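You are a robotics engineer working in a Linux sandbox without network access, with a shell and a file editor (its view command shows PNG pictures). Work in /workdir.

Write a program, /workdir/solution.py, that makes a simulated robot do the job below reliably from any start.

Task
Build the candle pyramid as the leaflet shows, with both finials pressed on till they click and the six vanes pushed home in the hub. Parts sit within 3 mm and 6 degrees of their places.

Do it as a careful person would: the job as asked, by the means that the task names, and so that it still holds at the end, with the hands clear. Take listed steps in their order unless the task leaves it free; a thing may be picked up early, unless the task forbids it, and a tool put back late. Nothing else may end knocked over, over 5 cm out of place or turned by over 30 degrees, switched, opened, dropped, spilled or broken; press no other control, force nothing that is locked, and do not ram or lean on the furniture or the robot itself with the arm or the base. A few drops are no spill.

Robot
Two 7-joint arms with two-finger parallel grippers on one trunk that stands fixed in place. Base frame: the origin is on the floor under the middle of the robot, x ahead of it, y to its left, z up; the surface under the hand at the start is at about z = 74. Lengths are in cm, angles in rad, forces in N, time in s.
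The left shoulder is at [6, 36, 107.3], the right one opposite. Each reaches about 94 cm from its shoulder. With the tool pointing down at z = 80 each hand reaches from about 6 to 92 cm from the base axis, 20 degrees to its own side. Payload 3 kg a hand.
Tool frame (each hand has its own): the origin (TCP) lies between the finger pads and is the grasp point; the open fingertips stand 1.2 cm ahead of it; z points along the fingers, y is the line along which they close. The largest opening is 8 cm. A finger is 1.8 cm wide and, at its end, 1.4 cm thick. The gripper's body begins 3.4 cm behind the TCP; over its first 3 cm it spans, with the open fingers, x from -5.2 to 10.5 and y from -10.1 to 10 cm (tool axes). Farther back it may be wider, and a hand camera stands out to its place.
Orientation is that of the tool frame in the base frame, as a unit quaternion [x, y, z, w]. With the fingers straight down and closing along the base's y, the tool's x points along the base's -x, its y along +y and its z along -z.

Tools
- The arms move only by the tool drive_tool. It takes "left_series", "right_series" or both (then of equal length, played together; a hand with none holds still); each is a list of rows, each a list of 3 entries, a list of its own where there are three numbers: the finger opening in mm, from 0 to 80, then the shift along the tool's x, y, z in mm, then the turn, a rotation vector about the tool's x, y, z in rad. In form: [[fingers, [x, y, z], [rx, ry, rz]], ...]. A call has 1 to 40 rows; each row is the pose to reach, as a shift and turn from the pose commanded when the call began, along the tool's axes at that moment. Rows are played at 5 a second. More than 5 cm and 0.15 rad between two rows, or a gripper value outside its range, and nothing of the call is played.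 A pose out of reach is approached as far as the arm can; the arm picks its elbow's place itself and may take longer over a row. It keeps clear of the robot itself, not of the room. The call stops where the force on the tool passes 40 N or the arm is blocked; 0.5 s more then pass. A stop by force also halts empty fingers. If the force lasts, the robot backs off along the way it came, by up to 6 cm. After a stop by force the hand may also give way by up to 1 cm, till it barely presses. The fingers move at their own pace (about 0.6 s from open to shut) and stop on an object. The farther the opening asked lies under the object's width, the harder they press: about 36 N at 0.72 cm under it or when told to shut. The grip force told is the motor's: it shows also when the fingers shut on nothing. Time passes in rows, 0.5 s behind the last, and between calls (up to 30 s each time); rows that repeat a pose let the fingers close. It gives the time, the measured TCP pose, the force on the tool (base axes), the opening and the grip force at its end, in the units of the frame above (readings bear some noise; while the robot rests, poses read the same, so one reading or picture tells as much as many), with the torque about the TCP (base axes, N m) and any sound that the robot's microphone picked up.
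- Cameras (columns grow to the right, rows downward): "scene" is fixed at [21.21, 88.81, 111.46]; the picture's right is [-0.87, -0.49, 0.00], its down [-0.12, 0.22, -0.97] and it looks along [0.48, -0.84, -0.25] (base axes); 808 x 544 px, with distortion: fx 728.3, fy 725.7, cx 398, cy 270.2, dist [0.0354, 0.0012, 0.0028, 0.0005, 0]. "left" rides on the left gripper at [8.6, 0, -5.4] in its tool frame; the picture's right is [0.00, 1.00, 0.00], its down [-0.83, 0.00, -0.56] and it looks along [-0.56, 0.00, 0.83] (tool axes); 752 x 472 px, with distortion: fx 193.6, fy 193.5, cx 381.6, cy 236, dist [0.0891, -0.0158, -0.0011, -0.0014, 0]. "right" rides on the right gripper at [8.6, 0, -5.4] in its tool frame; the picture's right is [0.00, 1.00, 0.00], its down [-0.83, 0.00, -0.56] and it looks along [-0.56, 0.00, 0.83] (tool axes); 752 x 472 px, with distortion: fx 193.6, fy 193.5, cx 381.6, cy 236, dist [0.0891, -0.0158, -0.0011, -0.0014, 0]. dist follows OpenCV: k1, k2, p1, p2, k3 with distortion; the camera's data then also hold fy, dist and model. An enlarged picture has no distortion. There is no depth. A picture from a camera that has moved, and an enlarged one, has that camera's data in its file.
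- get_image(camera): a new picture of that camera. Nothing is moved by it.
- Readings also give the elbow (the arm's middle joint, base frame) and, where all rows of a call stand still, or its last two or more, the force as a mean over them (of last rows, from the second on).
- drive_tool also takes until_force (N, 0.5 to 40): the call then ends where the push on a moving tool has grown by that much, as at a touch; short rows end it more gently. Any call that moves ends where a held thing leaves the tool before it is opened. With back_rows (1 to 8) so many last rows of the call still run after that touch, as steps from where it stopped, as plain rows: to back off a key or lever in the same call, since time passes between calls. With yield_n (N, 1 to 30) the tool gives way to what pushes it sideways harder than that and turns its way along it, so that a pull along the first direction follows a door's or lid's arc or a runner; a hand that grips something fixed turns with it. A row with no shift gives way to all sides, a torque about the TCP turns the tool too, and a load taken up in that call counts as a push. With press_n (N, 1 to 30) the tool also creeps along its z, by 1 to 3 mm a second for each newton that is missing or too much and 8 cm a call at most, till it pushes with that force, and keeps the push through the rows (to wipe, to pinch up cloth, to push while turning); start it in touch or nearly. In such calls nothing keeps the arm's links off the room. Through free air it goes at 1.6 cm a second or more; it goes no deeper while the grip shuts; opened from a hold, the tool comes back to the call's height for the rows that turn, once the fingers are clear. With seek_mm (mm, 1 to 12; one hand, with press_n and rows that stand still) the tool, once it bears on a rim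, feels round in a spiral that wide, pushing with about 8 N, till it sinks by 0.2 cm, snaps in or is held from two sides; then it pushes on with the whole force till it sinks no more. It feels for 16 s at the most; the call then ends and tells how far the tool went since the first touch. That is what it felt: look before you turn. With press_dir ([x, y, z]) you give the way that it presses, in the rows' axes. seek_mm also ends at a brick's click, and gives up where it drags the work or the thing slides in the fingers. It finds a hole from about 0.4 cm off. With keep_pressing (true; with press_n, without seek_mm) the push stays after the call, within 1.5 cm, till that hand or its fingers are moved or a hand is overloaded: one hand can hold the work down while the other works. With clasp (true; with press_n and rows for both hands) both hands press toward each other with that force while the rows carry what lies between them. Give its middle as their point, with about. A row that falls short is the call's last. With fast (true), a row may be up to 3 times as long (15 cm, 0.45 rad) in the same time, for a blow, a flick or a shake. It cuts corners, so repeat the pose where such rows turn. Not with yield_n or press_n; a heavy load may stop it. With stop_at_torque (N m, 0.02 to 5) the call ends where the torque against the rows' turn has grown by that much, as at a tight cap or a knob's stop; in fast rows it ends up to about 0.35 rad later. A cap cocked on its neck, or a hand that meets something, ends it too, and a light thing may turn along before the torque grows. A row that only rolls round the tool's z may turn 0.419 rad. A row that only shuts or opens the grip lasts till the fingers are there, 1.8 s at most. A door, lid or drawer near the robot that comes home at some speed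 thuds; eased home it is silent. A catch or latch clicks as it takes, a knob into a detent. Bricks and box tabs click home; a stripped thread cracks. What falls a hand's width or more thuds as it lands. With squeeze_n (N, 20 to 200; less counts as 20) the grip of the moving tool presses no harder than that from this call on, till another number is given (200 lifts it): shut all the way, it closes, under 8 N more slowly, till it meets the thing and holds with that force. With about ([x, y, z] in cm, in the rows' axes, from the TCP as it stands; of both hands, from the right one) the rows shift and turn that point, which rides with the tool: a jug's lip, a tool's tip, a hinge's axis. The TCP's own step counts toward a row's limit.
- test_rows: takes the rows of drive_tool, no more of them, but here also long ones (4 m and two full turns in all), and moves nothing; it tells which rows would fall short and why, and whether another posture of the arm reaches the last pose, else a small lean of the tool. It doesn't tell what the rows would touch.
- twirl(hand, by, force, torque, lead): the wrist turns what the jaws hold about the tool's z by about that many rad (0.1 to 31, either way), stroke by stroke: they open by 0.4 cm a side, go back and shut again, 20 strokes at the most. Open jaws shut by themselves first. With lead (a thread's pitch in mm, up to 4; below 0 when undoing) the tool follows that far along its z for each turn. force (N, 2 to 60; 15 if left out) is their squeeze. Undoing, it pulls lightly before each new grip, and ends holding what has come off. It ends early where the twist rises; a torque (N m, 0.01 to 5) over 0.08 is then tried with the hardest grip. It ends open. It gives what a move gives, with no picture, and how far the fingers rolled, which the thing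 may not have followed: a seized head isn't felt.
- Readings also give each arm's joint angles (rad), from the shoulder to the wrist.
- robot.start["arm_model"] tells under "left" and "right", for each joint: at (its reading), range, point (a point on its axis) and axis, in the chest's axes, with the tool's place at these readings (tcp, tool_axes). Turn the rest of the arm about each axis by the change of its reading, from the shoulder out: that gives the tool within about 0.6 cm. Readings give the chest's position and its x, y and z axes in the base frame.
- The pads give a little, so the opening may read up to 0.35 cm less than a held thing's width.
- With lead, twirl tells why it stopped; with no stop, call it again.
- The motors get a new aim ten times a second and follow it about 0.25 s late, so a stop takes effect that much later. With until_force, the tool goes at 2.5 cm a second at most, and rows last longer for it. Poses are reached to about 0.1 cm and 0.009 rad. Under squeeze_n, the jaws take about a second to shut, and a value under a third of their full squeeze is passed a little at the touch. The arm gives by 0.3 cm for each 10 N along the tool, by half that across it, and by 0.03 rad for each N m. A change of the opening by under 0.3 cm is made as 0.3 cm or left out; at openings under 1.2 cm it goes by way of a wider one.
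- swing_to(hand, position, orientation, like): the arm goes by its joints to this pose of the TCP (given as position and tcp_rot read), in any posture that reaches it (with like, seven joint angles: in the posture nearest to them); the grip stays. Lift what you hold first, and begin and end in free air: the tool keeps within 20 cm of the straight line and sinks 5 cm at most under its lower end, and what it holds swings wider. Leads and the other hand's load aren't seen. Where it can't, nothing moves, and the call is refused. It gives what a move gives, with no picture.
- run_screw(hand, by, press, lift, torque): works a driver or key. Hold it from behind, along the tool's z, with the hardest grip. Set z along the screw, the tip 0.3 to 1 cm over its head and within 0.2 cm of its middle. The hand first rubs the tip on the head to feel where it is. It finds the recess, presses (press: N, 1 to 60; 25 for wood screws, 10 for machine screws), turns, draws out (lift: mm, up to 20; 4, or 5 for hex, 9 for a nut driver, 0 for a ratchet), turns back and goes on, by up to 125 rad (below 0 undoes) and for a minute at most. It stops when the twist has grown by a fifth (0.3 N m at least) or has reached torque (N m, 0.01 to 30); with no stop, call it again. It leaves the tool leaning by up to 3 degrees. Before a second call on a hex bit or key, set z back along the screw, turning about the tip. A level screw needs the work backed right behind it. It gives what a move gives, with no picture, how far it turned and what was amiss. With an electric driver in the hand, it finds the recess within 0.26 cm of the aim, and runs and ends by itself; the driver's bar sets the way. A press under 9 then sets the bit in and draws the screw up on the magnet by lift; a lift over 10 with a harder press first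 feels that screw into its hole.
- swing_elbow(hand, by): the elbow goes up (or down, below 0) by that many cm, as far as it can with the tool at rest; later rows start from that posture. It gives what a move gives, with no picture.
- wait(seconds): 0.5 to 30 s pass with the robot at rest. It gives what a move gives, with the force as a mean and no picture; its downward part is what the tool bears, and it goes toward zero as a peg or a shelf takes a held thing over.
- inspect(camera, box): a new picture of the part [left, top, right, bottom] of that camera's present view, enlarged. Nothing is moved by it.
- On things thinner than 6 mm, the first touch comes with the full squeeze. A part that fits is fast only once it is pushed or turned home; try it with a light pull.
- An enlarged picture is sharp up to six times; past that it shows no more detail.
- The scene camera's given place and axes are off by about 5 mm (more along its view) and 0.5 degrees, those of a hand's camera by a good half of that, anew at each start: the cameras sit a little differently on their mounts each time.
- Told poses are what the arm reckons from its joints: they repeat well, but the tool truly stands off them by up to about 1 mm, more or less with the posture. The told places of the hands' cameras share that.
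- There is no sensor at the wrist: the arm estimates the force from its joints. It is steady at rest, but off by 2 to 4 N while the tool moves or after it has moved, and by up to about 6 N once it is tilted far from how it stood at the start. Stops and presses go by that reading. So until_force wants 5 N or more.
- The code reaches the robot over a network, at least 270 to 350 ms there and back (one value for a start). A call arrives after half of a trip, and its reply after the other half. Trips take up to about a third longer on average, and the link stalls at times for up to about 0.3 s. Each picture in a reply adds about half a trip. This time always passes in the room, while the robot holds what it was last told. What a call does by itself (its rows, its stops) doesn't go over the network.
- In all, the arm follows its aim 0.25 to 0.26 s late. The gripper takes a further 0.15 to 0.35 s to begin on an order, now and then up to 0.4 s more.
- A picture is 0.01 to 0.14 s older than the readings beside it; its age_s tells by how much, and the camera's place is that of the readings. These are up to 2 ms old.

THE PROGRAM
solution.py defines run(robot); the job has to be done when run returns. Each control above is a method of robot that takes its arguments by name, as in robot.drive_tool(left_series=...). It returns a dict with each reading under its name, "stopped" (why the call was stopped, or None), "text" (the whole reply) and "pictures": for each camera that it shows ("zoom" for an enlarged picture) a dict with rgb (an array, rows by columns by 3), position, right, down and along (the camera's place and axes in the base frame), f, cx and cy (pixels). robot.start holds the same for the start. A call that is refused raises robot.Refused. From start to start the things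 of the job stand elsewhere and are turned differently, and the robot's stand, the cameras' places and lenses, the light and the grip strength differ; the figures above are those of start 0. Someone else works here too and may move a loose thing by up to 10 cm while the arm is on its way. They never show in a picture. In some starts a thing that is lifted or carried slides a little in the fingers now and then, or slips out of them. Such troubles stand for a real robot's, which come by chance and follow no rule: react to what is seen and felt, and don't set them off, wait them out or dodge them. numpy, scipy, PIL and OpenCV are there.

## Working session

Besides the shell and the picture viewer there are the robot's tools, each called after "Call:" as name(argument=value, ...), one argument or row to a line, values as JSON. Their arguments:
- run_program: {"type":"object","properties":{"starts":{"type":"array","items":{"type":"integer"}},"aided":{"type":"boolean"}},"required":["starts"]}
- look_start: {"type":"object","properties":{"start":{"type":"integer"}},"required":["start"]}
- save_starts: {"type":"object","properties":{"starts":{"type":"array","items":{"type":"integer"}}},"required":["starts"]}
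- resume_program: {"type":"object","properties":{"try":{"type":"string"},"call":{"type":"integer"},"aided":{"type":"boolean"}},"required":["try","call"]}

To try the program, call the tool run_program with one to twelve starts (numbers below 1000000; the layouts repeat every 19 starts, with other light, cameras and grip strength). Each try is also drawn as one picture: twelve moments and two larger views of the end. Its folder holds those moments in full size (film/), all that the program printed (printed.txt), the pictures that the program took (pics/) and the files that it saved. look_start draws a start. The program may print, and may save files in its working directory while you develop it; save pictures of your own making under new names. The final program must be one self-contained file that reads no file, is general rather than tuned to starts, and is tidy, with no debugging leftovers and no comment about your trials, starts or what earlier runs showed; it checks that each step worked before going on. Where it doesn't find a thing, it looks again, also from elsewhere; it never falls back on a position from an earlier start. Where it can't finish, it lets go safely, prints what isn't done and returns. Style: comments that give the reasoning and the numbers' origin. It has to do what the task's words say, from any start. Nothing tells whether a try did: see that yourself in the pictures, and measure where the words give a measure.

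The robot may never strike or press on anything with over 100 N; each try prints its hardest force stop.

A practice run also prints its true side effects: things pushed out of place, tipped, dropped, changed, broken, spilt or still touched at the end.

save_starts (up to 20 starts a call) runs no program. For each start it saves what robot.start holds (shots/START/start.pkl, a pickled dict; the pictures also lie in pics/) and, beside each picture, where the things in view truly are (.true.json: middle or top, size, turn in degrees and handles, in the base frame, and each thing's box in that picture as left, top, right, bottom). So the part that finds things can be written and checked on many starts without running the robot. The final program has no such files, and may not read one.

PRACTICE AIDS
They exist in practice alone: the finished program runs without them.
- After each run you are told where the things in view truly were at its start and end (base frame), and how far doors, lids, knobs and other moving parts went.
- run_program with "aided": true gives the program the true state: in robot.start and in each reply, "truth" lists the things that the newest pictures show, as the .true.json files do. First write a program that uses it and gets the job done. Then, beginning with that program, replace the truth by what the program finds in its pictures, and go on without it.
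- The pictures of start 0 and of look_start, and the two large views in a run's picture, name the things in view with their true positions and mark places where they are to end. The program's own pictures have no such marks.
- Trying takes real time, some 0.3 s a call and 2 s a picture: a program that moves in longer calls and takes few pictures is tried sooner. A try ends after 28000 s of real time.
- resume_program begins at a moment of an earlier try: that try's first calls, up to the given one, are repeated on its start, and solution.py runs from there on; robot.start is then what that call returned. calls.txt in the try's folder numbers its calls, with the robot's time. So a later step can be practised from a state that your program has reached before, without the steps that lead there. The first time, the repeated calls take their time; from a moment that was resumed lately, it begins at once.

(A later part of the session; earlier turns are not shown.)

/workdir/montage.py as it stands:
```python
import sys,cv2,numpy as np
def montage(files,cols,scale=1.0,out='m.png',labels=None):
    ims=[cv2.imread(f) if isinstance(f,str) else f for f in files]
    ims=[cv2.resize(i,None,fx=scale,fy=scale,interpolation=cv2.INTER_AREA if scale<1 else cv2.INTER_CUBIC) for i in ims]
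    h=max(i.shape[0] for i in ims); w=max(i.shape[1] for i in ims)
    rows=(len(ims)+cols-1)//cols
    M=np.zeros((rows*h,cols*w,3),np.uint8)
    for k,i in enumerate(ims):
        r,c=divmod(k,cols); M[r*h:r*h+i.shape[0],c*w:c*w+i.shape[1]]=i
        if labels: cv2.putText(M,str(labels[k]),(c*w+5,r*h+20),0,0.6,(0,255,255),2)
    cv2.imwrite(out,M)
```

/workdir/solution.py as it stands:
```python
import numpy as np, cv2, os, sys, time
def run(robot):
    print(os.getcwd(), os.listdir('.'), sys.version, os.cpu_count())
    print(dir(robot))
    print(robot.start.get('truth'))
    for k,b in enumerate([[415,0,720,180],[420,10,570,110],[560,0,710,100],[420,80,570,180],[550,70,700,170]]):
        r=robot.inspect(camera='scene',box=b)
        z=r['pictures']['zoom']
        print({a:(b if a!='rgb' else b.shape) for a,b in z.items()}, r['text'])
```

Call:
run_program(
  starts=[4],
  aided=true,
)

```text
start 4: the program ran to its end; ended at 3 s after 5 calls; force stops 0; side effects: none; picture: runs/002_start4/film.png
truly, at the start (base frame, cm): candle pyramid base middle [81.1, 3.8, 75.9], turned 99.0 degrees; pyramid turntable middle [93.0, 26.5, 82.3], turned -30.0 degrees; little green tree middle [59.8, 22.9, 76.8], turned -116.0 degrees; little green tree middle [60.2, 1.5, 76.8], turned 32.0 degrees; little green tree middle [76.3, 40.1, 76.8], turned -24.0 degrees; red candle middle [66.4, 33.0, 77.7], turned -90.0 degrees; red candle middle [66.4, 28.0, 77.7], turned -90.0 degrees; red candle middle [66.4, 23.0, 77.7], turned -90.0 degrees; red candle middle [66.4, 18.0, 77.7], turned -90.0 degrees; pale pyramid post middle [83.5, 30.0, 82.5], turned -90.0 degrees; pale pyramid post middle [83.5, 35.0, 82.5], turned -90.0 degrees; pyramid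 crossbar middle [83.9, -46.8, 74.7], turned 67.0 degrees; fan hub middle [79.2, -16.1, 75.2], turned -70.0 degrees; fan vane middle [68.3, -18.0, 75.4], turned 0.0 degrees; fan vane middle [68.3, -23.0, 75.4], turned 0.0 degrees; fan vane middle [68.3, -28.0, 75.4], turned 0.0 degrees
truly, at the end (base frame, cm): candle pyramid base middle [81.1, 3.8, 75.9], turned 99.0 degrees; pyramid turntable middle [93.0, 26.5, 82.3], turned -30.0 degrees; little green tree middle [59.8, 22.9, 76.8], turned -116.0 degrees; little green tree middle [60.2, 1.5, 76.8], turned 32.0 degrees; little green tree middle [76.3, 40.1, 76.8], turned -24.0 degrees; red candle middle [66.4, 33.0, 77.7], turned -90.0 degrees; red candle middle [66.4, 28.0, 77.7], turned -90.0 degrees; red candle middle [66.4, 23.0, 77.7], turned -90.0 degrees; red candle middle [66.4, 18.0, 77.7], turned -90.0 degrees; pale pyramid post middle [83.5, 30.0, 82.5], turned -90.0 degrees; pale pyramid post middle [83.5, 35.0, 82.5], turned -90.0 degrees; pyramid crossbar middle [83.9, -46.8, 74.7], turned 67.0 degrees; fan hub middle [79.2, -16.1, 75.2], turned -70.0 degrees; fan vane middle [68.3, -18.0, 75.4], turned 0.0 degrees; fan vane middle [68.3, -23.0, 75.4], turned 0.0 degrees; fan vane middle [68.3, -28.0, 75.4], turned 0.0 degrees
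 'tilt': 0, 'foot_top_z': [74.8, 80.6]}, {'name': 'pale pyramid post', 'centre': [83.5, 30.0, 82.5], 'size': [1.8, 1.8, 14.1], 'yaw': -90.0, 'tilt': 0, 'foot_top_z': [75.5, 89.6]}, {'name': 'pale pyramid post', 'centre': [83.5, 35.0, 82.5], 'size': [1.8, 1.8, 14.1], 'yaw': -90.0, 'tilt': 0, 'foot_top_z': [75.5, 89.6]}, {'name': 'pyramid crossbar', 'centre': [83.9, -46.8, 74.7], 'size': [16.6, 2.2, 1.4], 'yaw': 67.0, 'tilt': 0, 'foot_top_z': [74.0, 75.4]}, {'name': 'fan hub', 'centre': [79.2, -16.1, 75.2], 'size': [5.3, 5.4, 2.4], 'yaw': -70.0, 'tilt': 0, 'foot_top_z': [74.0, 76.4]}, {'name': 'fan vane', 'centre': [68.3, -18.0, 75.4], 'size': [9.0, 2.9, 0.3], 'yaw': 0.0, 'tilt': 0, 'foot_top_z': [75.2, 75.5]}, {'name': 'fan vane', 'centre': [68.3, -23.0, 75.4], 'size': [9.0, 2.9, 0.3], 'yaw': 0.0, 'tilt': 0, 'foot_top_z': [75.2, 75.5]}, {'name': 'fan vane', 'centre': [68.3, -28.0, 75.4], 'size': [9.0, 2.9, 0.3], 'yaw': 0.0, 'tilt': 0, 'foot_top_z': [75.2, 75.5]}]
{'position': array([ 42.27,   4.68, 185.82]), 'right': array([-0.0924, -0.9957,  0.    ]), 'down': array([-0.9494,  0.0881, -0.3015]), 'along': array([ 0.3002, -0.0279, -0.9535]), 'f': 1844.6, 'cx': -45.1, 'cy': 736.2, 'age_s': 0.093, 'rgb': (545, 808, 3)} 2.67 times; it has an f, cx and cy of its own
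{'position': array([ 42.27,   4.68, 185.82]), 'right': array([-0.0924, -0.9957,  0.    ]), 'down': array([-0.9494,  0.0881, -0.3015]), 'along': array([ 0.3002, -0.0279, -0.9535]), 'f': 3732.3, 'cx': -118.4, 'cy': 1410.4, 'age_s': 0.073, 'rgb': (545, 808, 3)} 5.40 times; it has an f, cx and cy of its own
{'position': array([ 42.27,   4.68, 185.82]), 'right': array([-0.0924, -0.9957,  0.    ]), 'down': array([-0.9494,  0.0881, -0.3015]), 'along': array([ 0.3002, -0.0279, -0.9535]), 'f': 3756.3, 'cx': -875.2, 'cy': 1468.9, 'age_s': 0.096, 'rgb': (545, 808, 3)} 5.44 times; it has an f, cx and cy of its own
{'position': array([ 42.27,   4.68, 185.82]), 'right': array([-0.0924, -0.9957,  0.    ]), 'down': array([-0.9494,  0.0881, -0.3015]), 'along': array([ 0.3002, -0.0279, -0.9535]), 'f': 3730.3, 'cx': -118.8, 'cy': 1032.0, 'age_s': 0.053, 'rgb': (545, 808, 3)} 5.40 times; it has an f, cx and cy of its own
{'position': array([ 42.27,   4.68, 185.82]), 'right': array([-0.0924, -0.9957,  0.    ]), 'down': array([-0.9494,  0.0881, -0.3015]), 'along': array([ 0.3002, -0.0279, -0.9535]), 'f': 3753.3, 'cx': -822.2, 'cy': 1089.7, 'age_s': 0.066, 'rgb': (545, 808, 3)} 5.43 times; it has an f, cx and cy of its own
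```

```bash
cd /workdir; ls -R runs; head -c 900 runs/002_start4/printed.txt; cat runs/002_start4/calls.txt; python3 -c "
from montage import *
import glob
f=sorted(glob.glob('runs/002_start4/pics/*zoom*.png'))
montage(f[1:5],2,1,'tmp/a.png')
"
```

```text
runs:
002_start4

runs/002_start4:
calls.txt
film
film.png
pics
printed.txt
solution.py

runs/002_start4/film:
00_0s.png
01_0s.png
02_0s.png
03_0s.png
04_0s.png
05_0s.png
06_3s.png
07_3s.png
08_3s.png
09_3s.png
10_3s.png
11_3s.png

runs/002_start4/pics:
000_left.json
000_left.png
000_right.json
000_right.png
000_scene.json
000_scene.png
001_zoom.json
001_zoom.png
002_zoom.json
002_zoom.png
003_zoom.json
003_zoom.png
004_zoom.json
004_zoom.png
005_zoom.json
005_zoom.png
/workdir/runs/002_start4 ['.link', 'solution.py', 'printed.txt', 'pics'] 3.13.15 (main, Aug  5 2026, 12:25:43) [GCC 15.3.0] 2
['Refused', '__class__', '__delattr__', '__dict__', '__dir__', '__doc__', '__eq__', '__firstlineno__', '__format__', '__ge__', '__getattr__', '__getattribute__', '__getstate__', '__gt__', '__hash__', '__init__', '__init_subclass__', '__le__', '__lt__', '__module__', '__ne__', '__new__', '__reduce__', '__reduce_ex__', '__repr__', '__setattr__', '__sizeof__', '__static_attributes__', '__str__', '__subclasshook__', '__weakref__', '_answer', '_n', 'start']
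[{'name': 'candle pyramid base', 'centre': [81.1, 3.8, 75.9], 'size': [19.0, 19.0, 3.8], 'yaw': 99.0, 'tilt': 0, 'foot_top_z': [74.0, 77.8]}, {'name': 'pyramid turntable', 'centre': [93.0, 26.5, 82.3], 'size': [10.0, 10.0, 16.7], 'yaw': -30.0, 'tilt': 0, 'foot_top_z': [74.0, 90.7]}, {'name': 'little green tree', 'ce1 0.3 s inspect
2 0.8 s inspect
3 1.3 s inspect
4 1.8 s inspect
5 2.3 s inspect
```

View /workdir/tmp/a.png

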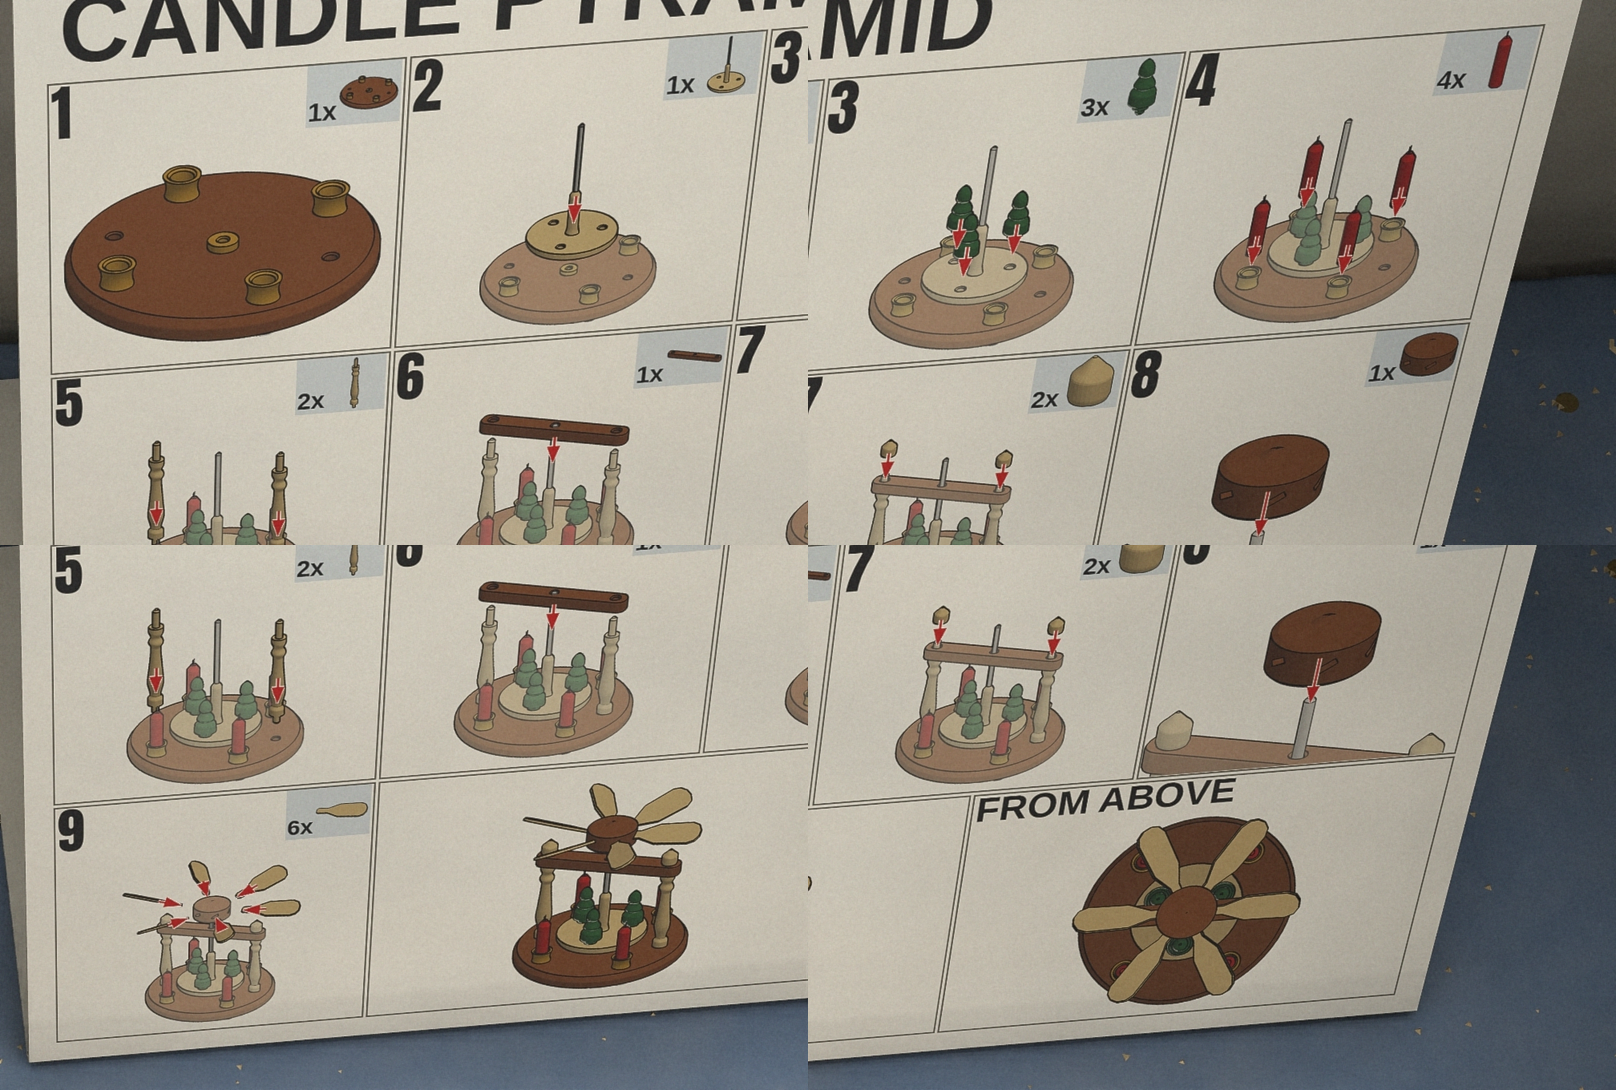

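```bash
cd /workdir; python3 - <<'E'
import json,pickle
for i in range(19):
    s=pickle.load(open(f'/workdir/shots/{i}/start.pkl','rb'))
    seen={}
    for c in ['scene','left','right']:
        for t in json.load(open(f'/workdir/shots/{i}/pics/000_{c}.true.json'))['things']:
            seen[(t['name'],tuple(t['centre']))]=t
    def f(n,k=9):
        return ' '.join(f"({t['centre'][0]:.0f},{t['centre'][1]:.0f}"+(f",y{t['yaw']:.0f}" if n in('base','crossbar') or (n=='vane' and t['yaw']) else '')+(f",T{t['tilt']}z{t['centre'][2]}" if t['tilt'] else '')+")" for kk,t in sorted(seen.items()) if n in t['name'])
    print(i,'B',f('base'),'TT',f('turnt'),'tr',f('tree'),'P',f('post')[:7],'X',f('crossbar'),'H',f('hub'),'V',f('vane'),'F',f('fini'), 'cam',s['pictures']['scene']['f'],s['pictures']['left']['f'],s['pictures']['left']['rgb'].shape[:2],s['pictures']['right']['f'])
E
```

```text
0 B (73,-1,y95) TT (75,45) tr (61,9,T103z75.0) (89,4) (90,17) P (78,30) X (83,-24,y81) H (74,-24) V (63,-23) (64,-28,y-5) (64,-17,y-6) F  cam 728.3 193.6 (472, 752) 193.6
1 B (79,6,y-9) TT (75,50) tr (60,14) (64,47) (78,40) P (84,35) X (82,-37,y-100) H (78,-15) V (68,-23) (68,-18) (68,-13) F  cam 584.6 193.6 (472, 752) 193.6
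2 B (57,1,y-79) TT (62,20,T23z81.9) tr (42,37) (43,8) (56,40) P (68,30) X (68,-30,y100) H (70,-16) V (53,-23) (53,-18) (57,-28,y-4,T14z75.2) F  cam 709.3 193.6 (472, 752) 193.6
3 B (52,-0,y-133) TT (73,8) tr (49,38) (81,38) (84,12) P (74,30) X (73,-30,y169) H (78,-18) V (58,-28) (58,-23) (58,-18) F  cam 673.2 193.6 (472, 752) 193.6
4 B (81,4,y99) TT (93,26) tr (60,23) (60,2) (76,40) P (84,30) X (84,-47,y67) H (79,-16) V (68,-28) (68,-23) (68,-18) F  cam 690.7 193.6 (472, 752) 193.6
5 B (80,18,y-33) TT (56,49) tr (43,10) (52,13,T103z75.0) (74,41) P (68,35) X (67,-38,y39) H (68,-10) V (53,-23) (53,-13) (54,-18,y3) F  cam 728.3 193.6 (472, 752) 193.6
6 B (45,2,y20) TT (80,21,T24z81.9) tr (49,28) (78,38) (83,11) P (74,35) X (75,-41,y-87) H (76,-13) V (58,-23) (58,-18) (58,-13) F  cam 609.2 193.6 (472, 752) 193.6
7 B (71,-3,y80) TT (90,-1) tr (57,6) (60,25) (69,38) P (84,25) X (83,-49,y-102) H (80,-29) V (68,-33) (68,-28) (68,-22,y4) F  cam 537.2 193.6 (472, 752) 193.6
8 B (47,4,y-120) TT (85,15) tr (52,24) (72,17) (82,24) P (74,35) X (79,-2,y-97) H (69,-18) V (58,-18) (59,-23,y-3) (59,-13,y-4) F  cam 728.3 193.6 (472, 752) 193.6
9 B (70,2,y-9) TT (85,27) tr (49,3) (50,33) (72,46) P (74,35) X (76,-32,y-86) H (69,-15) V (58,-23) (58,-18) (58,-13) F  cam 728.3 193.6 (472, 752) 193.6
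10 B (65,5,y-95) TT (80,26,T24z81.9) tr (51,1) (68,34,T103z75.0) (80,16) P (74,35) X (73,-32,y162) H (78,-11) V (58,-23) (59,-12,y6) (59,-18,y4) F  cam 728.3 193.6 (472, 752) 193.6
11 B (64,-1,y-6) TT (88,16) tr (54,19) (69,38) (84,27) P (78,30) X (76,-43,y99) H (76,-17) V (63,-28) (63,-23) (63,-18) F  cam 295.7 193.6 (472, 752) 193.6
12 B (65,-5,y-52) TT (49,21) tr (58,41,T103z75.0) (78,25) (82,15) P (74,25) X (73,-48,y54) H (74,-24) V (58,-28) (58,-23) (58,-33,y-5) F  cam 653.0 193.6 (472, 752) 193.6
13 B (51,0,y-179) TT (78,15) tr (62,28) (65,41) (65,13) P (68,30) X (67,-49,y-85) H (70,-19) V (53,-28) (53,-23) (53,-18) F  cam 728.3 193.6 (472, 752) 193.6
14 B (69,9,y-94) TT (88,37) tr (54,9) (56,16) (85,6) P (78,35) X (79,-42,y0) H (81,-19) V (63,-23) (63,-18) (63,-13) F  cam 596.4 193.6 (472, 752) 193.6
15 B (38,1,y-8) TT (72,24,T3z83.5) tr (62,6) (70,7) (72,48) P (68,35) X (70,-40,y103) H (66,-7) V (53,-23) (53,-18) (53,-13) F  cam 582.4 193.6 (472, 752) 193.6
16 B (46,4,y-56) TT (75,20,T27z82.0) tr (43,32) (47,23) (80,24) P (68,35) X (72,-27,y-84) H (64,-15) V (53,-23) (53,-18) (53,-13) F  cam 694.5 193.6 (472, 752) 193.6
17 B (60,1,y98) TT (50,48,T20z81.8) tr (61,16) (66,39) (80,7) P (74,35) X (73,-41,y-97) H (72,-18) V (58,-23) (58,-18) (58,-13) F  cam 681.8 193.6 (472, 752) 193.6
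18 B (59,5,y-174) TT (64,27,T22z81.8) tr (44,38) (63,47) (75,34) P (68,35) X (71,-33,y-103) H (64,-14) V (53,-23) (53,-18) (53,-13) F  cam 728.3 193.6 (472, 752) 193.6
```

```bash
cd /workdir; python3 - <<'E'
import json,pickle,numpy as np
from scipy.spatial.transform import Rotation as Ro
np.set_printoptions(precision=3,suppress=True,linewidth=200)
for i in range(10):
    s=pickle.load(open(f'/workdir/shots/{i}/start.pkl','rb'))
    for h in ['left','right']:
        R=Ro.from_quat(s[h+'_tcp_rot']).as_matrix(); p=np.array(s[h+'_position'])
        c=s['pictures'][h]
        Rc=np.stack([c['right'],c['down'],c['along']],1)
        am=s['arm_model'][h]
        Rt=np.array(am['tool_axes']).T
        print(i,h,R.T@(c['position']-p), (R.T@Rc)[:,2],(Rt.T@Rc)[:,2],(Rt.T@Rc)[:,0], np.array(am['tcp'])+s['chest position']-p, c['cx'],c['cy'],c['dist'])
E
```

```text
0 left [ 8.57 -0.04 -5.4 ] [-0.562  0.001  0.827] [-0.562  0.001  0.827] [0.002 1.    0.   ] [0.01 0.03 0.03] 381.6 236.0 [ 0.089 -0.016 -0.001 -0.001  0.   ]
0 right [ 8.681  0.055 -5.483] [-0.563  0.001  0.826] [-0.562  0.001  0.827] [0.001 1.    0.   ] [0.   0.   0.01] 381.6 236.0 [ 0.089 -0.016 -0.001 -0.001  0.   ]
1 left [ 8.611 -0.05  -5.363] [-0.562  0.     0.827] [-0.562  0.     0.827] [0.001 1.    0.   ] [-0.02 -0.01  0.  ] 381.6 236.0 [ 0.089 -0.016 -0.001 -0.001  0.   ]
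1 right [ 8.629  0.063 -5.467] [-0.561  0.     0.828] [-0.562 -0.     0.827] [0.001 1.    0.001] [-0.01 -0.01 -0.  ] 381.6 236.0 [ 0.089 -0.016 -0.001 -0.001  0.   ]
2 left [ 8.639 -0.067 -5.367] [-0.563 -0.001  0.827] [-0.563 -0.002  0.826] [-0.002  1.     0.001] [-0.01  0.01 -0.02] 381.6 236.0 [ 0.089 -0.016 -0.001 -0.001  0.   ]
2 right [ 8.591  0.05  -5.493] [-0.564 -0.002  0.825] [-0.564 -0.002  0.826] [-0.001  1.     0.001] [ 0.01 -0.    0.  ] 381.6 236.0 [ 0.089 -0.016 -0.001 -0.001  0.   ]
3 left [ 8.659 -0.031 -5.407] [-0.56   0.002  0.828] [-0.561  0.     0.828] [-0.001  1.    -0.001] [ 0.    0.03 -0.01] 381.6 236.0 [ 0.089 -0.016 -0.001 -0.001  0.   ]
3 right [ 8.57  0.06 -5.44] [-0.562  0.     0.827] [-0.561  0.     0.828] [-0.001  1.    -0.001] [ 0.    0.03 -0.02] 381.6 236.0 [ 0.089 -0.016 -0.001 -0.001  0.   ]
4 left [ 8.59  -0.037 -5.38 ] [-0.561  0.002  0.828] [-0.562  0.001  0.827] [ 0.001  1.    -0.   ] [-0.04  0.02  0.04] 381.6 236.0 [ 0.089 -0.016 -0.001 -0.001  0.   ]
4 right [ 8.69  0.02 -5.47] [-0.562  0.     0.827] [-0.562  0.001  0.827] [ 0.001  1.    -0.   ] [-0.02  0.02  0.03] 381.6 236.0 [ 0.089 -0.016 -0.001 -0.001  0.   ]
5 left [ 8.58 -0.01 -5.39] [-0.564  0.001  0.826] [-0.563  0.001  0.826] [ 0.001  1.    -0.001] [-0.03  0.    0.01] 381.6 236.0 [ 0.089 -0.016 -0.001 -0.001  0.   ]
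5 right [ 8.7   0.01 -5.5 ] [-0.563  0.001  0.826] [-0.563  0.001  0.826] [ 0.  1. -0.] [-0.02  0.03  0.01] 381.6 236.0 [ 0.089 -0.016 -0.001 -0.001  0.   ]
6 left [ 8.571  0.023 -5.383] [-0.563  0.001  0.826] [-0.562  0.     0.827] [-0.002  1.    -0.001] [-0.01  0.02 -0.02] 381.6 236.0 [ 0.089 -0.016 -0.001 -0.001  0.   ]
6 right [ 8.659 -0.01  -5.477] [-0.562 -0.     0.827] [-0.562 -0.     0.827] [-0.001  1.    -0.001] [ 0.    0.01 -0.02] 381.6 236.0 [ 0.089 -0.016 -0.001 -0.001  0.   ]
7 left [ 8.62   0.033 -5.41 ] [-0.562  0.001  0.827] [-0.562  0.     0.827] [ 0.  1. -0.] [-0.04  0.02  0.01] 381.6 236.0 [ 0.089 -0.016 -0.001 -0.001  0.   ]
7 right [ 8.621 -0.051 -5.463] [-0.562  0.001  0.827] [-0.563  0.     0.827] [0. 1. 0.] [0.01 0.02 0.  ] 381.6 236.0 [ 0.089 -0.016 -0.001 -0.001  0.   ]
8 left [ 8.67 -0.02 -5.37] [-0.562 -0.001  0.827] [-0.562 -0.     0.827] [-0.001  1.    -0.   ] [0.01 0.01 0.01] 381.6 236.0 [ 0.089 -0.016 -0.001 -0.001  0.   ]
8 right [ 8.601  0.01  -5.463] [-0.563  0.001  0.827] [-0.562 -0.     0.827] [-0.001  1.    -0.   ] [ 0.  0. -0.] 381.6 236.0 [ 0.089 -0.016 -0.001 -0.001  0.   ]
9 left [ 8.691 -0.008 -5.373] [-0.564 -0.001  0.826] [-0.563 -0.001  0.826] [-0.002  1.     0.001] [0.01 0.01 0.01] 381.6 236.0 [ 0.089 -0.016 -0.001 -0.001  0.   ]
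9 right [ 8.55  0.02 -5.47] [-0.562 -0.002  0.827] [-0.563 -0.001  0.827] [-0.002  1.     0.   ] [0.02 0.01 0.02] 381.6 236.0 [ 0.089 -0.016 -0.001 -0.001  0.   ]
```

```bash
cd /workdir; cat > lib0.py <<'E'
import numpy as np, cv2, os, sys, time, pickle
from scipy.spatial.transform import Rotation as Ro
np.set_printoptions(precision=3,suppress=True,linewidth=200)
DOWN=np.array([[-1.,0,0],[0,1,0],[0,0,-1]])
def rot(axis,deg):
    a=np.array(axis,float) if not isinstance(axis,str) else np.eye(3)['xyz'.index(axis)]
    return Ro.from_rotvec(a/np.linalg.norm(a)*np.radians(deg)).as_matrix()
CAMP=np.array([8.6,0,-5.4]); CAMR=np.array([[0,1,0],[-.827,0,-.562],[-.562,0,.827]]).T
class B:
    def __init__(s,robot):
        s.r=robot; s.st=dict(robot.start); s.grip={h:s.st[h+'_finger_gap']*10 for h in('left','right')}
        s.log=[]
    def call(s,name,**k):
        r=getattr(s.r,name)(**k); s.st.update({a:b for a,b in r.items()}); 
        s.log.append((name,k,{a:(b if a!='pictures' else {c:{x:y for x,y in p.items() if x!='rgb'} for c,p in b.items()}) for a,b in r.items()}))
        pickle.dump(s.log,open('log.pkl','wb'))
        return r
    def pose(s,h): return np.array(s.st[h+'_position']),Ro.from_quat(s.st[h+'_tcp_rot']).as_matrix()
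    def move(s,h,p=None,R=None,g=None,step=4.,hold=0,**k):
        p0,R0=s.pose(h)
        p=p0 if p is None else np.array(p,float); R=R0 if R is None else R
        if g is not None: s.grip[h]=g
        d=R0.T@(p-p0); w=Ro.from_matrix(R0.T@R).as_rotvec()
        n=max(1,int(np.ceil(np.linalg.norm(d)/step)),int(np.ceil(np.linalg.norm(w)/.13)))
        rows=[[float(min(80,s.grip[h])),(d*10*i/n).tolist(),(w*i/n).tolist()] for i in list(range(1,n+1))+[n]*hold]
        r=s.call('drive_tool',**{h+'_series':rows},**k)
        if r['stopped']: print('STOP',r['stopped'])
        return r
    def cam_to(s,h,target,R,dist):
        c=np.array(target)-R@CAMR[:,2]*dist
        return s.move(h,c-R@CAMP,R)
    def zoom(s,cam,P,rad,pic=None):
        c=pic or s.r.start['pictures'][cam]
        if cam!='scene':
            p,R=s.pose(cam); pos=p+R@CAMP; Rc=R@CAMR
        else: pos=c['position']; Rc=np.stack([c['right'],c['down'],c['along']],1)
        q=Rc.T@(np.array(P)-pos); u=c['cx']+c['f']*q[0]/q[2]; v=c['cy']+c['f']*q[1]/q[2]
        H,W=c['rgb'].shape[:2]
        hh=max(c['f']*rad/q[2],H/12); hw=hh*W/H
        u=np.clip(u,hw,W-hw); v=np.clip(v,hh,H-hh)
        return s.call('inspect',camera=cam,box=[int(u-hw),int(v-hh),int(u+hw),int(v+hh)])['pictures']['zoom']
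E
cat > e1.py <<'E'
def run(robot):
    b=B(robot)
    t0=time.time()
    r=b.move('left',[70,15,105],DOWN); print(r['text']); print(r.keys(), r['pictures'].keys(), time.time()-t0)
    # base from straight above
    Rv=rot('y',34)@DOWN
    print((Rv@CAMR)[:,2])
    r=b.cam_to('left',[72,-.7,76],Rv,22); print(r['text'])
    b.zoom('left',[73,-.7,76],10); b.zoom('left',[73,-.7,76],3)
    r=b.call('wait',seconds=1); print(r['text'])
    r=b.call('get_image',camera='left'); print(r['text'],r.keys())
    b.move('left',[66,15,105],DOWN)
    for P,rad in [([73,-.7,76],5),([75.3,44.9,78],4),([75.3,44.9,86],4),([78.5,35,80],4),([78.5,35,86],4),([88.6,4,77],3),([61.3,8.9,75],3),([61.4,30,78],3),([73.5,-24.3,75],3),([63.5,-20,75],3)]:
        b.zoom('scene',P,rad)
    print(time.time()-t0)
    # right hand
    b.move('right',[60,-24,100],DOWN)
    b.cam_to('right',[73.5,-24.3,75],DOWN,16); b.zoom('right',[73.5,-24.3,75],3)
    b.cam_to('right',[83.1,-23.9,75],DOWN,22); b.zoom('right',[83.1,-23.9,75],5.5)
    b.cam_to('right',[63.5,-23,75],Rv,20); b.zoom('right',[63.5,-23,75],5.5)
    b.cam_to('right',[63.5,-23,75],DOWN,16); b.zoom('right',[63.5,-23,75],3)
    print(time.time()-t0)
E
cat lib0.py e1.py > solution.py
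```

```text
(no output)
```

Call:
run_program(
  starts=[0],
)

```text
start 0: the program ran to its end; ended at 25 s after 26 calls; force stops 0; side effects: none; picture: runs/003_start0/film.png
truly, at the start (base frame, cm): candle pyramid base middle [73.0, -0.7, 75.9], turned 95.0 degrees; pyramid turntable middle [75.3, 44.9, 82.3], turned -111.0 degrees; little green tree middle [61.3, 8.9, 75.0], turned 130.0 degrees; little green tree middle [88.6, 4.0, 76.8], turned 38.0 degrees; little green tree middle [89.9, 17.3, 76.8], turned 99.0 degrees; red candle middle [61.4, 33.0, 77.7], turned -90.0 degrees; red candle middle [61.4, 28.0, 77.7], turned -90.0 degrees; red candle middle [61.4, 23.0, 77.7], turned -90.0 degrees; red candle middle [61.4, 18.0, 77.7], turned -90.0 degrees; pale pyramid post middle [78.5, 30.0, 82.5], turned -90.0 degrees; pale pyramid post middle [78.5, 35.0, 82.5], turned -90.0 degrees; pyramid crossbar middle [83.1, -23.9, 74.7], turned 81.0 degrees; fan hub middle [73.5, -24.3, 75.2], turned -92.0 degrees; fan vane middle [63.6, -17.0, 75.4], turned -6.0 degrees; fan vane middle [63.3, -23.0, 75.4], turned 0.0 degrees; fan vane middle [63.6, -27.8, 75.4], turned -5.0 degrees
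truly, at the end (base frame, cm): candle pyramid base middle [73.0, -0.7, 75.9], turned 95.0 degrees; pyramid turntable middle [75.3, 44.9, 82.3], turned -111.0 degrees; little green tree middle [61.3, 8.9, 75.0], turned 130.0 degrees; little green tree middle [88.6, 4.0, 76.8], turned 38.0 degrees; little green tree middle [89.9, 17.3, 76.8], turned 99.0 degrees; red candle middle [61.4, 33.0, 77.7], turned -90.0 degrees; red candle middle [61.4, 28.0, 77.7], turned -90.0 degrees; red candle middle [61.4, 23.0, 77.7], turned -90.0 degrees; red candle middle [61.4, 18.0, 77.7], turned -90.0 degrees; pale pyramid post middle [78.5, 30.0, 82.5], turned -90.0 degrees; pale pyramid post middle [78.5, 35.0, 82.5], turned -90.0 degrees; pyramid crossbar middle [83.1, -23.9, 74.7], turned 81.0 degrees; fan hub middle [73.5, -24.3, 75.2], turned -92.0 degrees; fan vane middle [63.6, -17.0, 75.4], turned -6.0 degrees; fan vane middle [63.3, -23.0, 75.4], turned 0.0 degrees; fan vane middle [63.6, -27.8, 75.4], turned -5.0 degrees
735, 0.04, 0.838, 0.129]
right_elbow: [0.21, -35.9, 139.41]
left joints allow a turn about the tool's z of: [4.189, -1.745]
chest position: [0.01, -0.0, 107.3]
chest axes: [[1.0, 0.0, -0.0001], [0.0, 1.0, 0.0], [0.0001, 0.0, 1.0]]
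dict_keys(['stopped', 'text', 'time', 'left_position', 'left_tcp_rot', 'left_ft_force', 'left_ft_torque', 'left_finger_gap', 'left_finger_force', 'left_joint angles', 'left_elbow', 'right_position', 'right_tcp_rot', 'right_ft_force', 'right_ft_torque', 'right_finger_gap', 'right_finger_force', 'right_joint angles', 'right_elbow', "left joints allow a turn about the tool's z of", 'chest position', 'chest axes', 'pictures']) dict_keys([]) 0.551203727722168
[ 0.003  0.    -1.   ]
time: 3.5
left_position: [73.16, 6.49, 96.1]
left_tcp_rot: [-0.002, 0.987, 0.001, -0.162]
left_ft_force: [-2.0, 0.8, -1.2]
left_ft_torque: [-0.1, -0.19, 0.09]
left_finger_gap: 8.0
left_finger_force: 0.2
left_joint angles: [0.339, 1.131, 0.127, 0.527, 0.01, 1.785, 0.414]
left_elbow: [35.9, 24.4, 113.37]
left hand out of reach, approached as far as the arm can: row 4 (row 4: the arm is stretched; short by 2.9 cm and 0.07 rad)
right_position: [42.7, -30.18, 99.16]
right_tcp_rot: [0.002, 1.0, 0.0, -0.001]
right_ft_force: [0.2, -0.2, -0.2]
right_ft_torque: [-0.19, -0.03, -0.06]
right_finger_gap: 8.0
right_finger_force: 0.0
right_joint angles: [0.087, -0.431, 0.073, 2.735, 0.042, 0.84, 0.127]
right_elbow: [0.3, -35.91, 139.41]
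left joints allow a turn about the tool's z of: [4.189, -1.745]
chest position: [-0.01, -0.0, 107.3]
chest axes: [[1.0, 0.0, 0.0001], [0.0, 1.0, 0.0], [-0.0001, 0.0, 1.0]]
time: 6.2
left_position: [73.19, 6.49, 96.14]
left_tcp_rot: [-0.001, 0.987, 0.001, -0.161]
left_ft_force: [-1.7, 0.8, -1.0]
left_mean force: [-1.82, 0.81, -1.17]
left_ft_torque: [-0.11, -0.16, 0.07]
left_finger_gap: 8.0
left_finger_force: 0.0
left_joint angles: [0.339, 1.131, 0.127, 0.527, 0.01, 1.785, 0.414]
left_elbow: [35.9, 24.4, 113.37]
right_position: [42.71, -30.18, 99.15]
right_tcp_rot: [0.002, 1.0, 0.0, -0.001]
right_ft_force: [0.3, -0.2, -0.2]
right_mean force: [0.27, -0.17, -0.27]
right_ft_torque: [-0.19, -0.02, -0.06]
right_finger_gap: 8.0
right_finger_force: 0.0
right_joint angles: [0.087, -0.431, 0.073, 2.735, 0.042, 0.838, 0.129]
right_elbow: [0.3, -35.91, 139.41]
chest position: [-0.0, -0.0, 107.3]
chest axes: [[1.0, 0.0, 0.0], [0.0, 1.0, 0.0], [0.0, 0.0, 1.0]]
taken dict_keys(['stopped', 'text', 'taken', 'pictures'])
11.766703128814697
18.637109518051147
```

```bash
cd /workdir; ls runs/003_start0/pics | grep png | tr '\n' ' '; python3 -c "
from montage import *
import glob
f=sorted(glob.glob('runs/003_start0/pics/*zoom*.png'))
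montage(f[2:8],2,1,'tmp/a.png')
montage(f[8:12]+f[0:2],2,1,'tmp/b.png')
montage(f[12:16],2,1,'tmp/c.png')
"
```

```text
000_left.png 000_right.png 000_scene.png 003_zoom.png 004_zoom.png 007_left.png 009_zoom.png 010_zoom.png 011_zoom.png 012_zoom.png 013_zoom.png 015_zoom.png 016_zoom.png 017_zoom.png 018_zoom.png 019_zoom.png 023_zoom.png 025_zoom.png 027_zoom.png 030_zoom.png 
```

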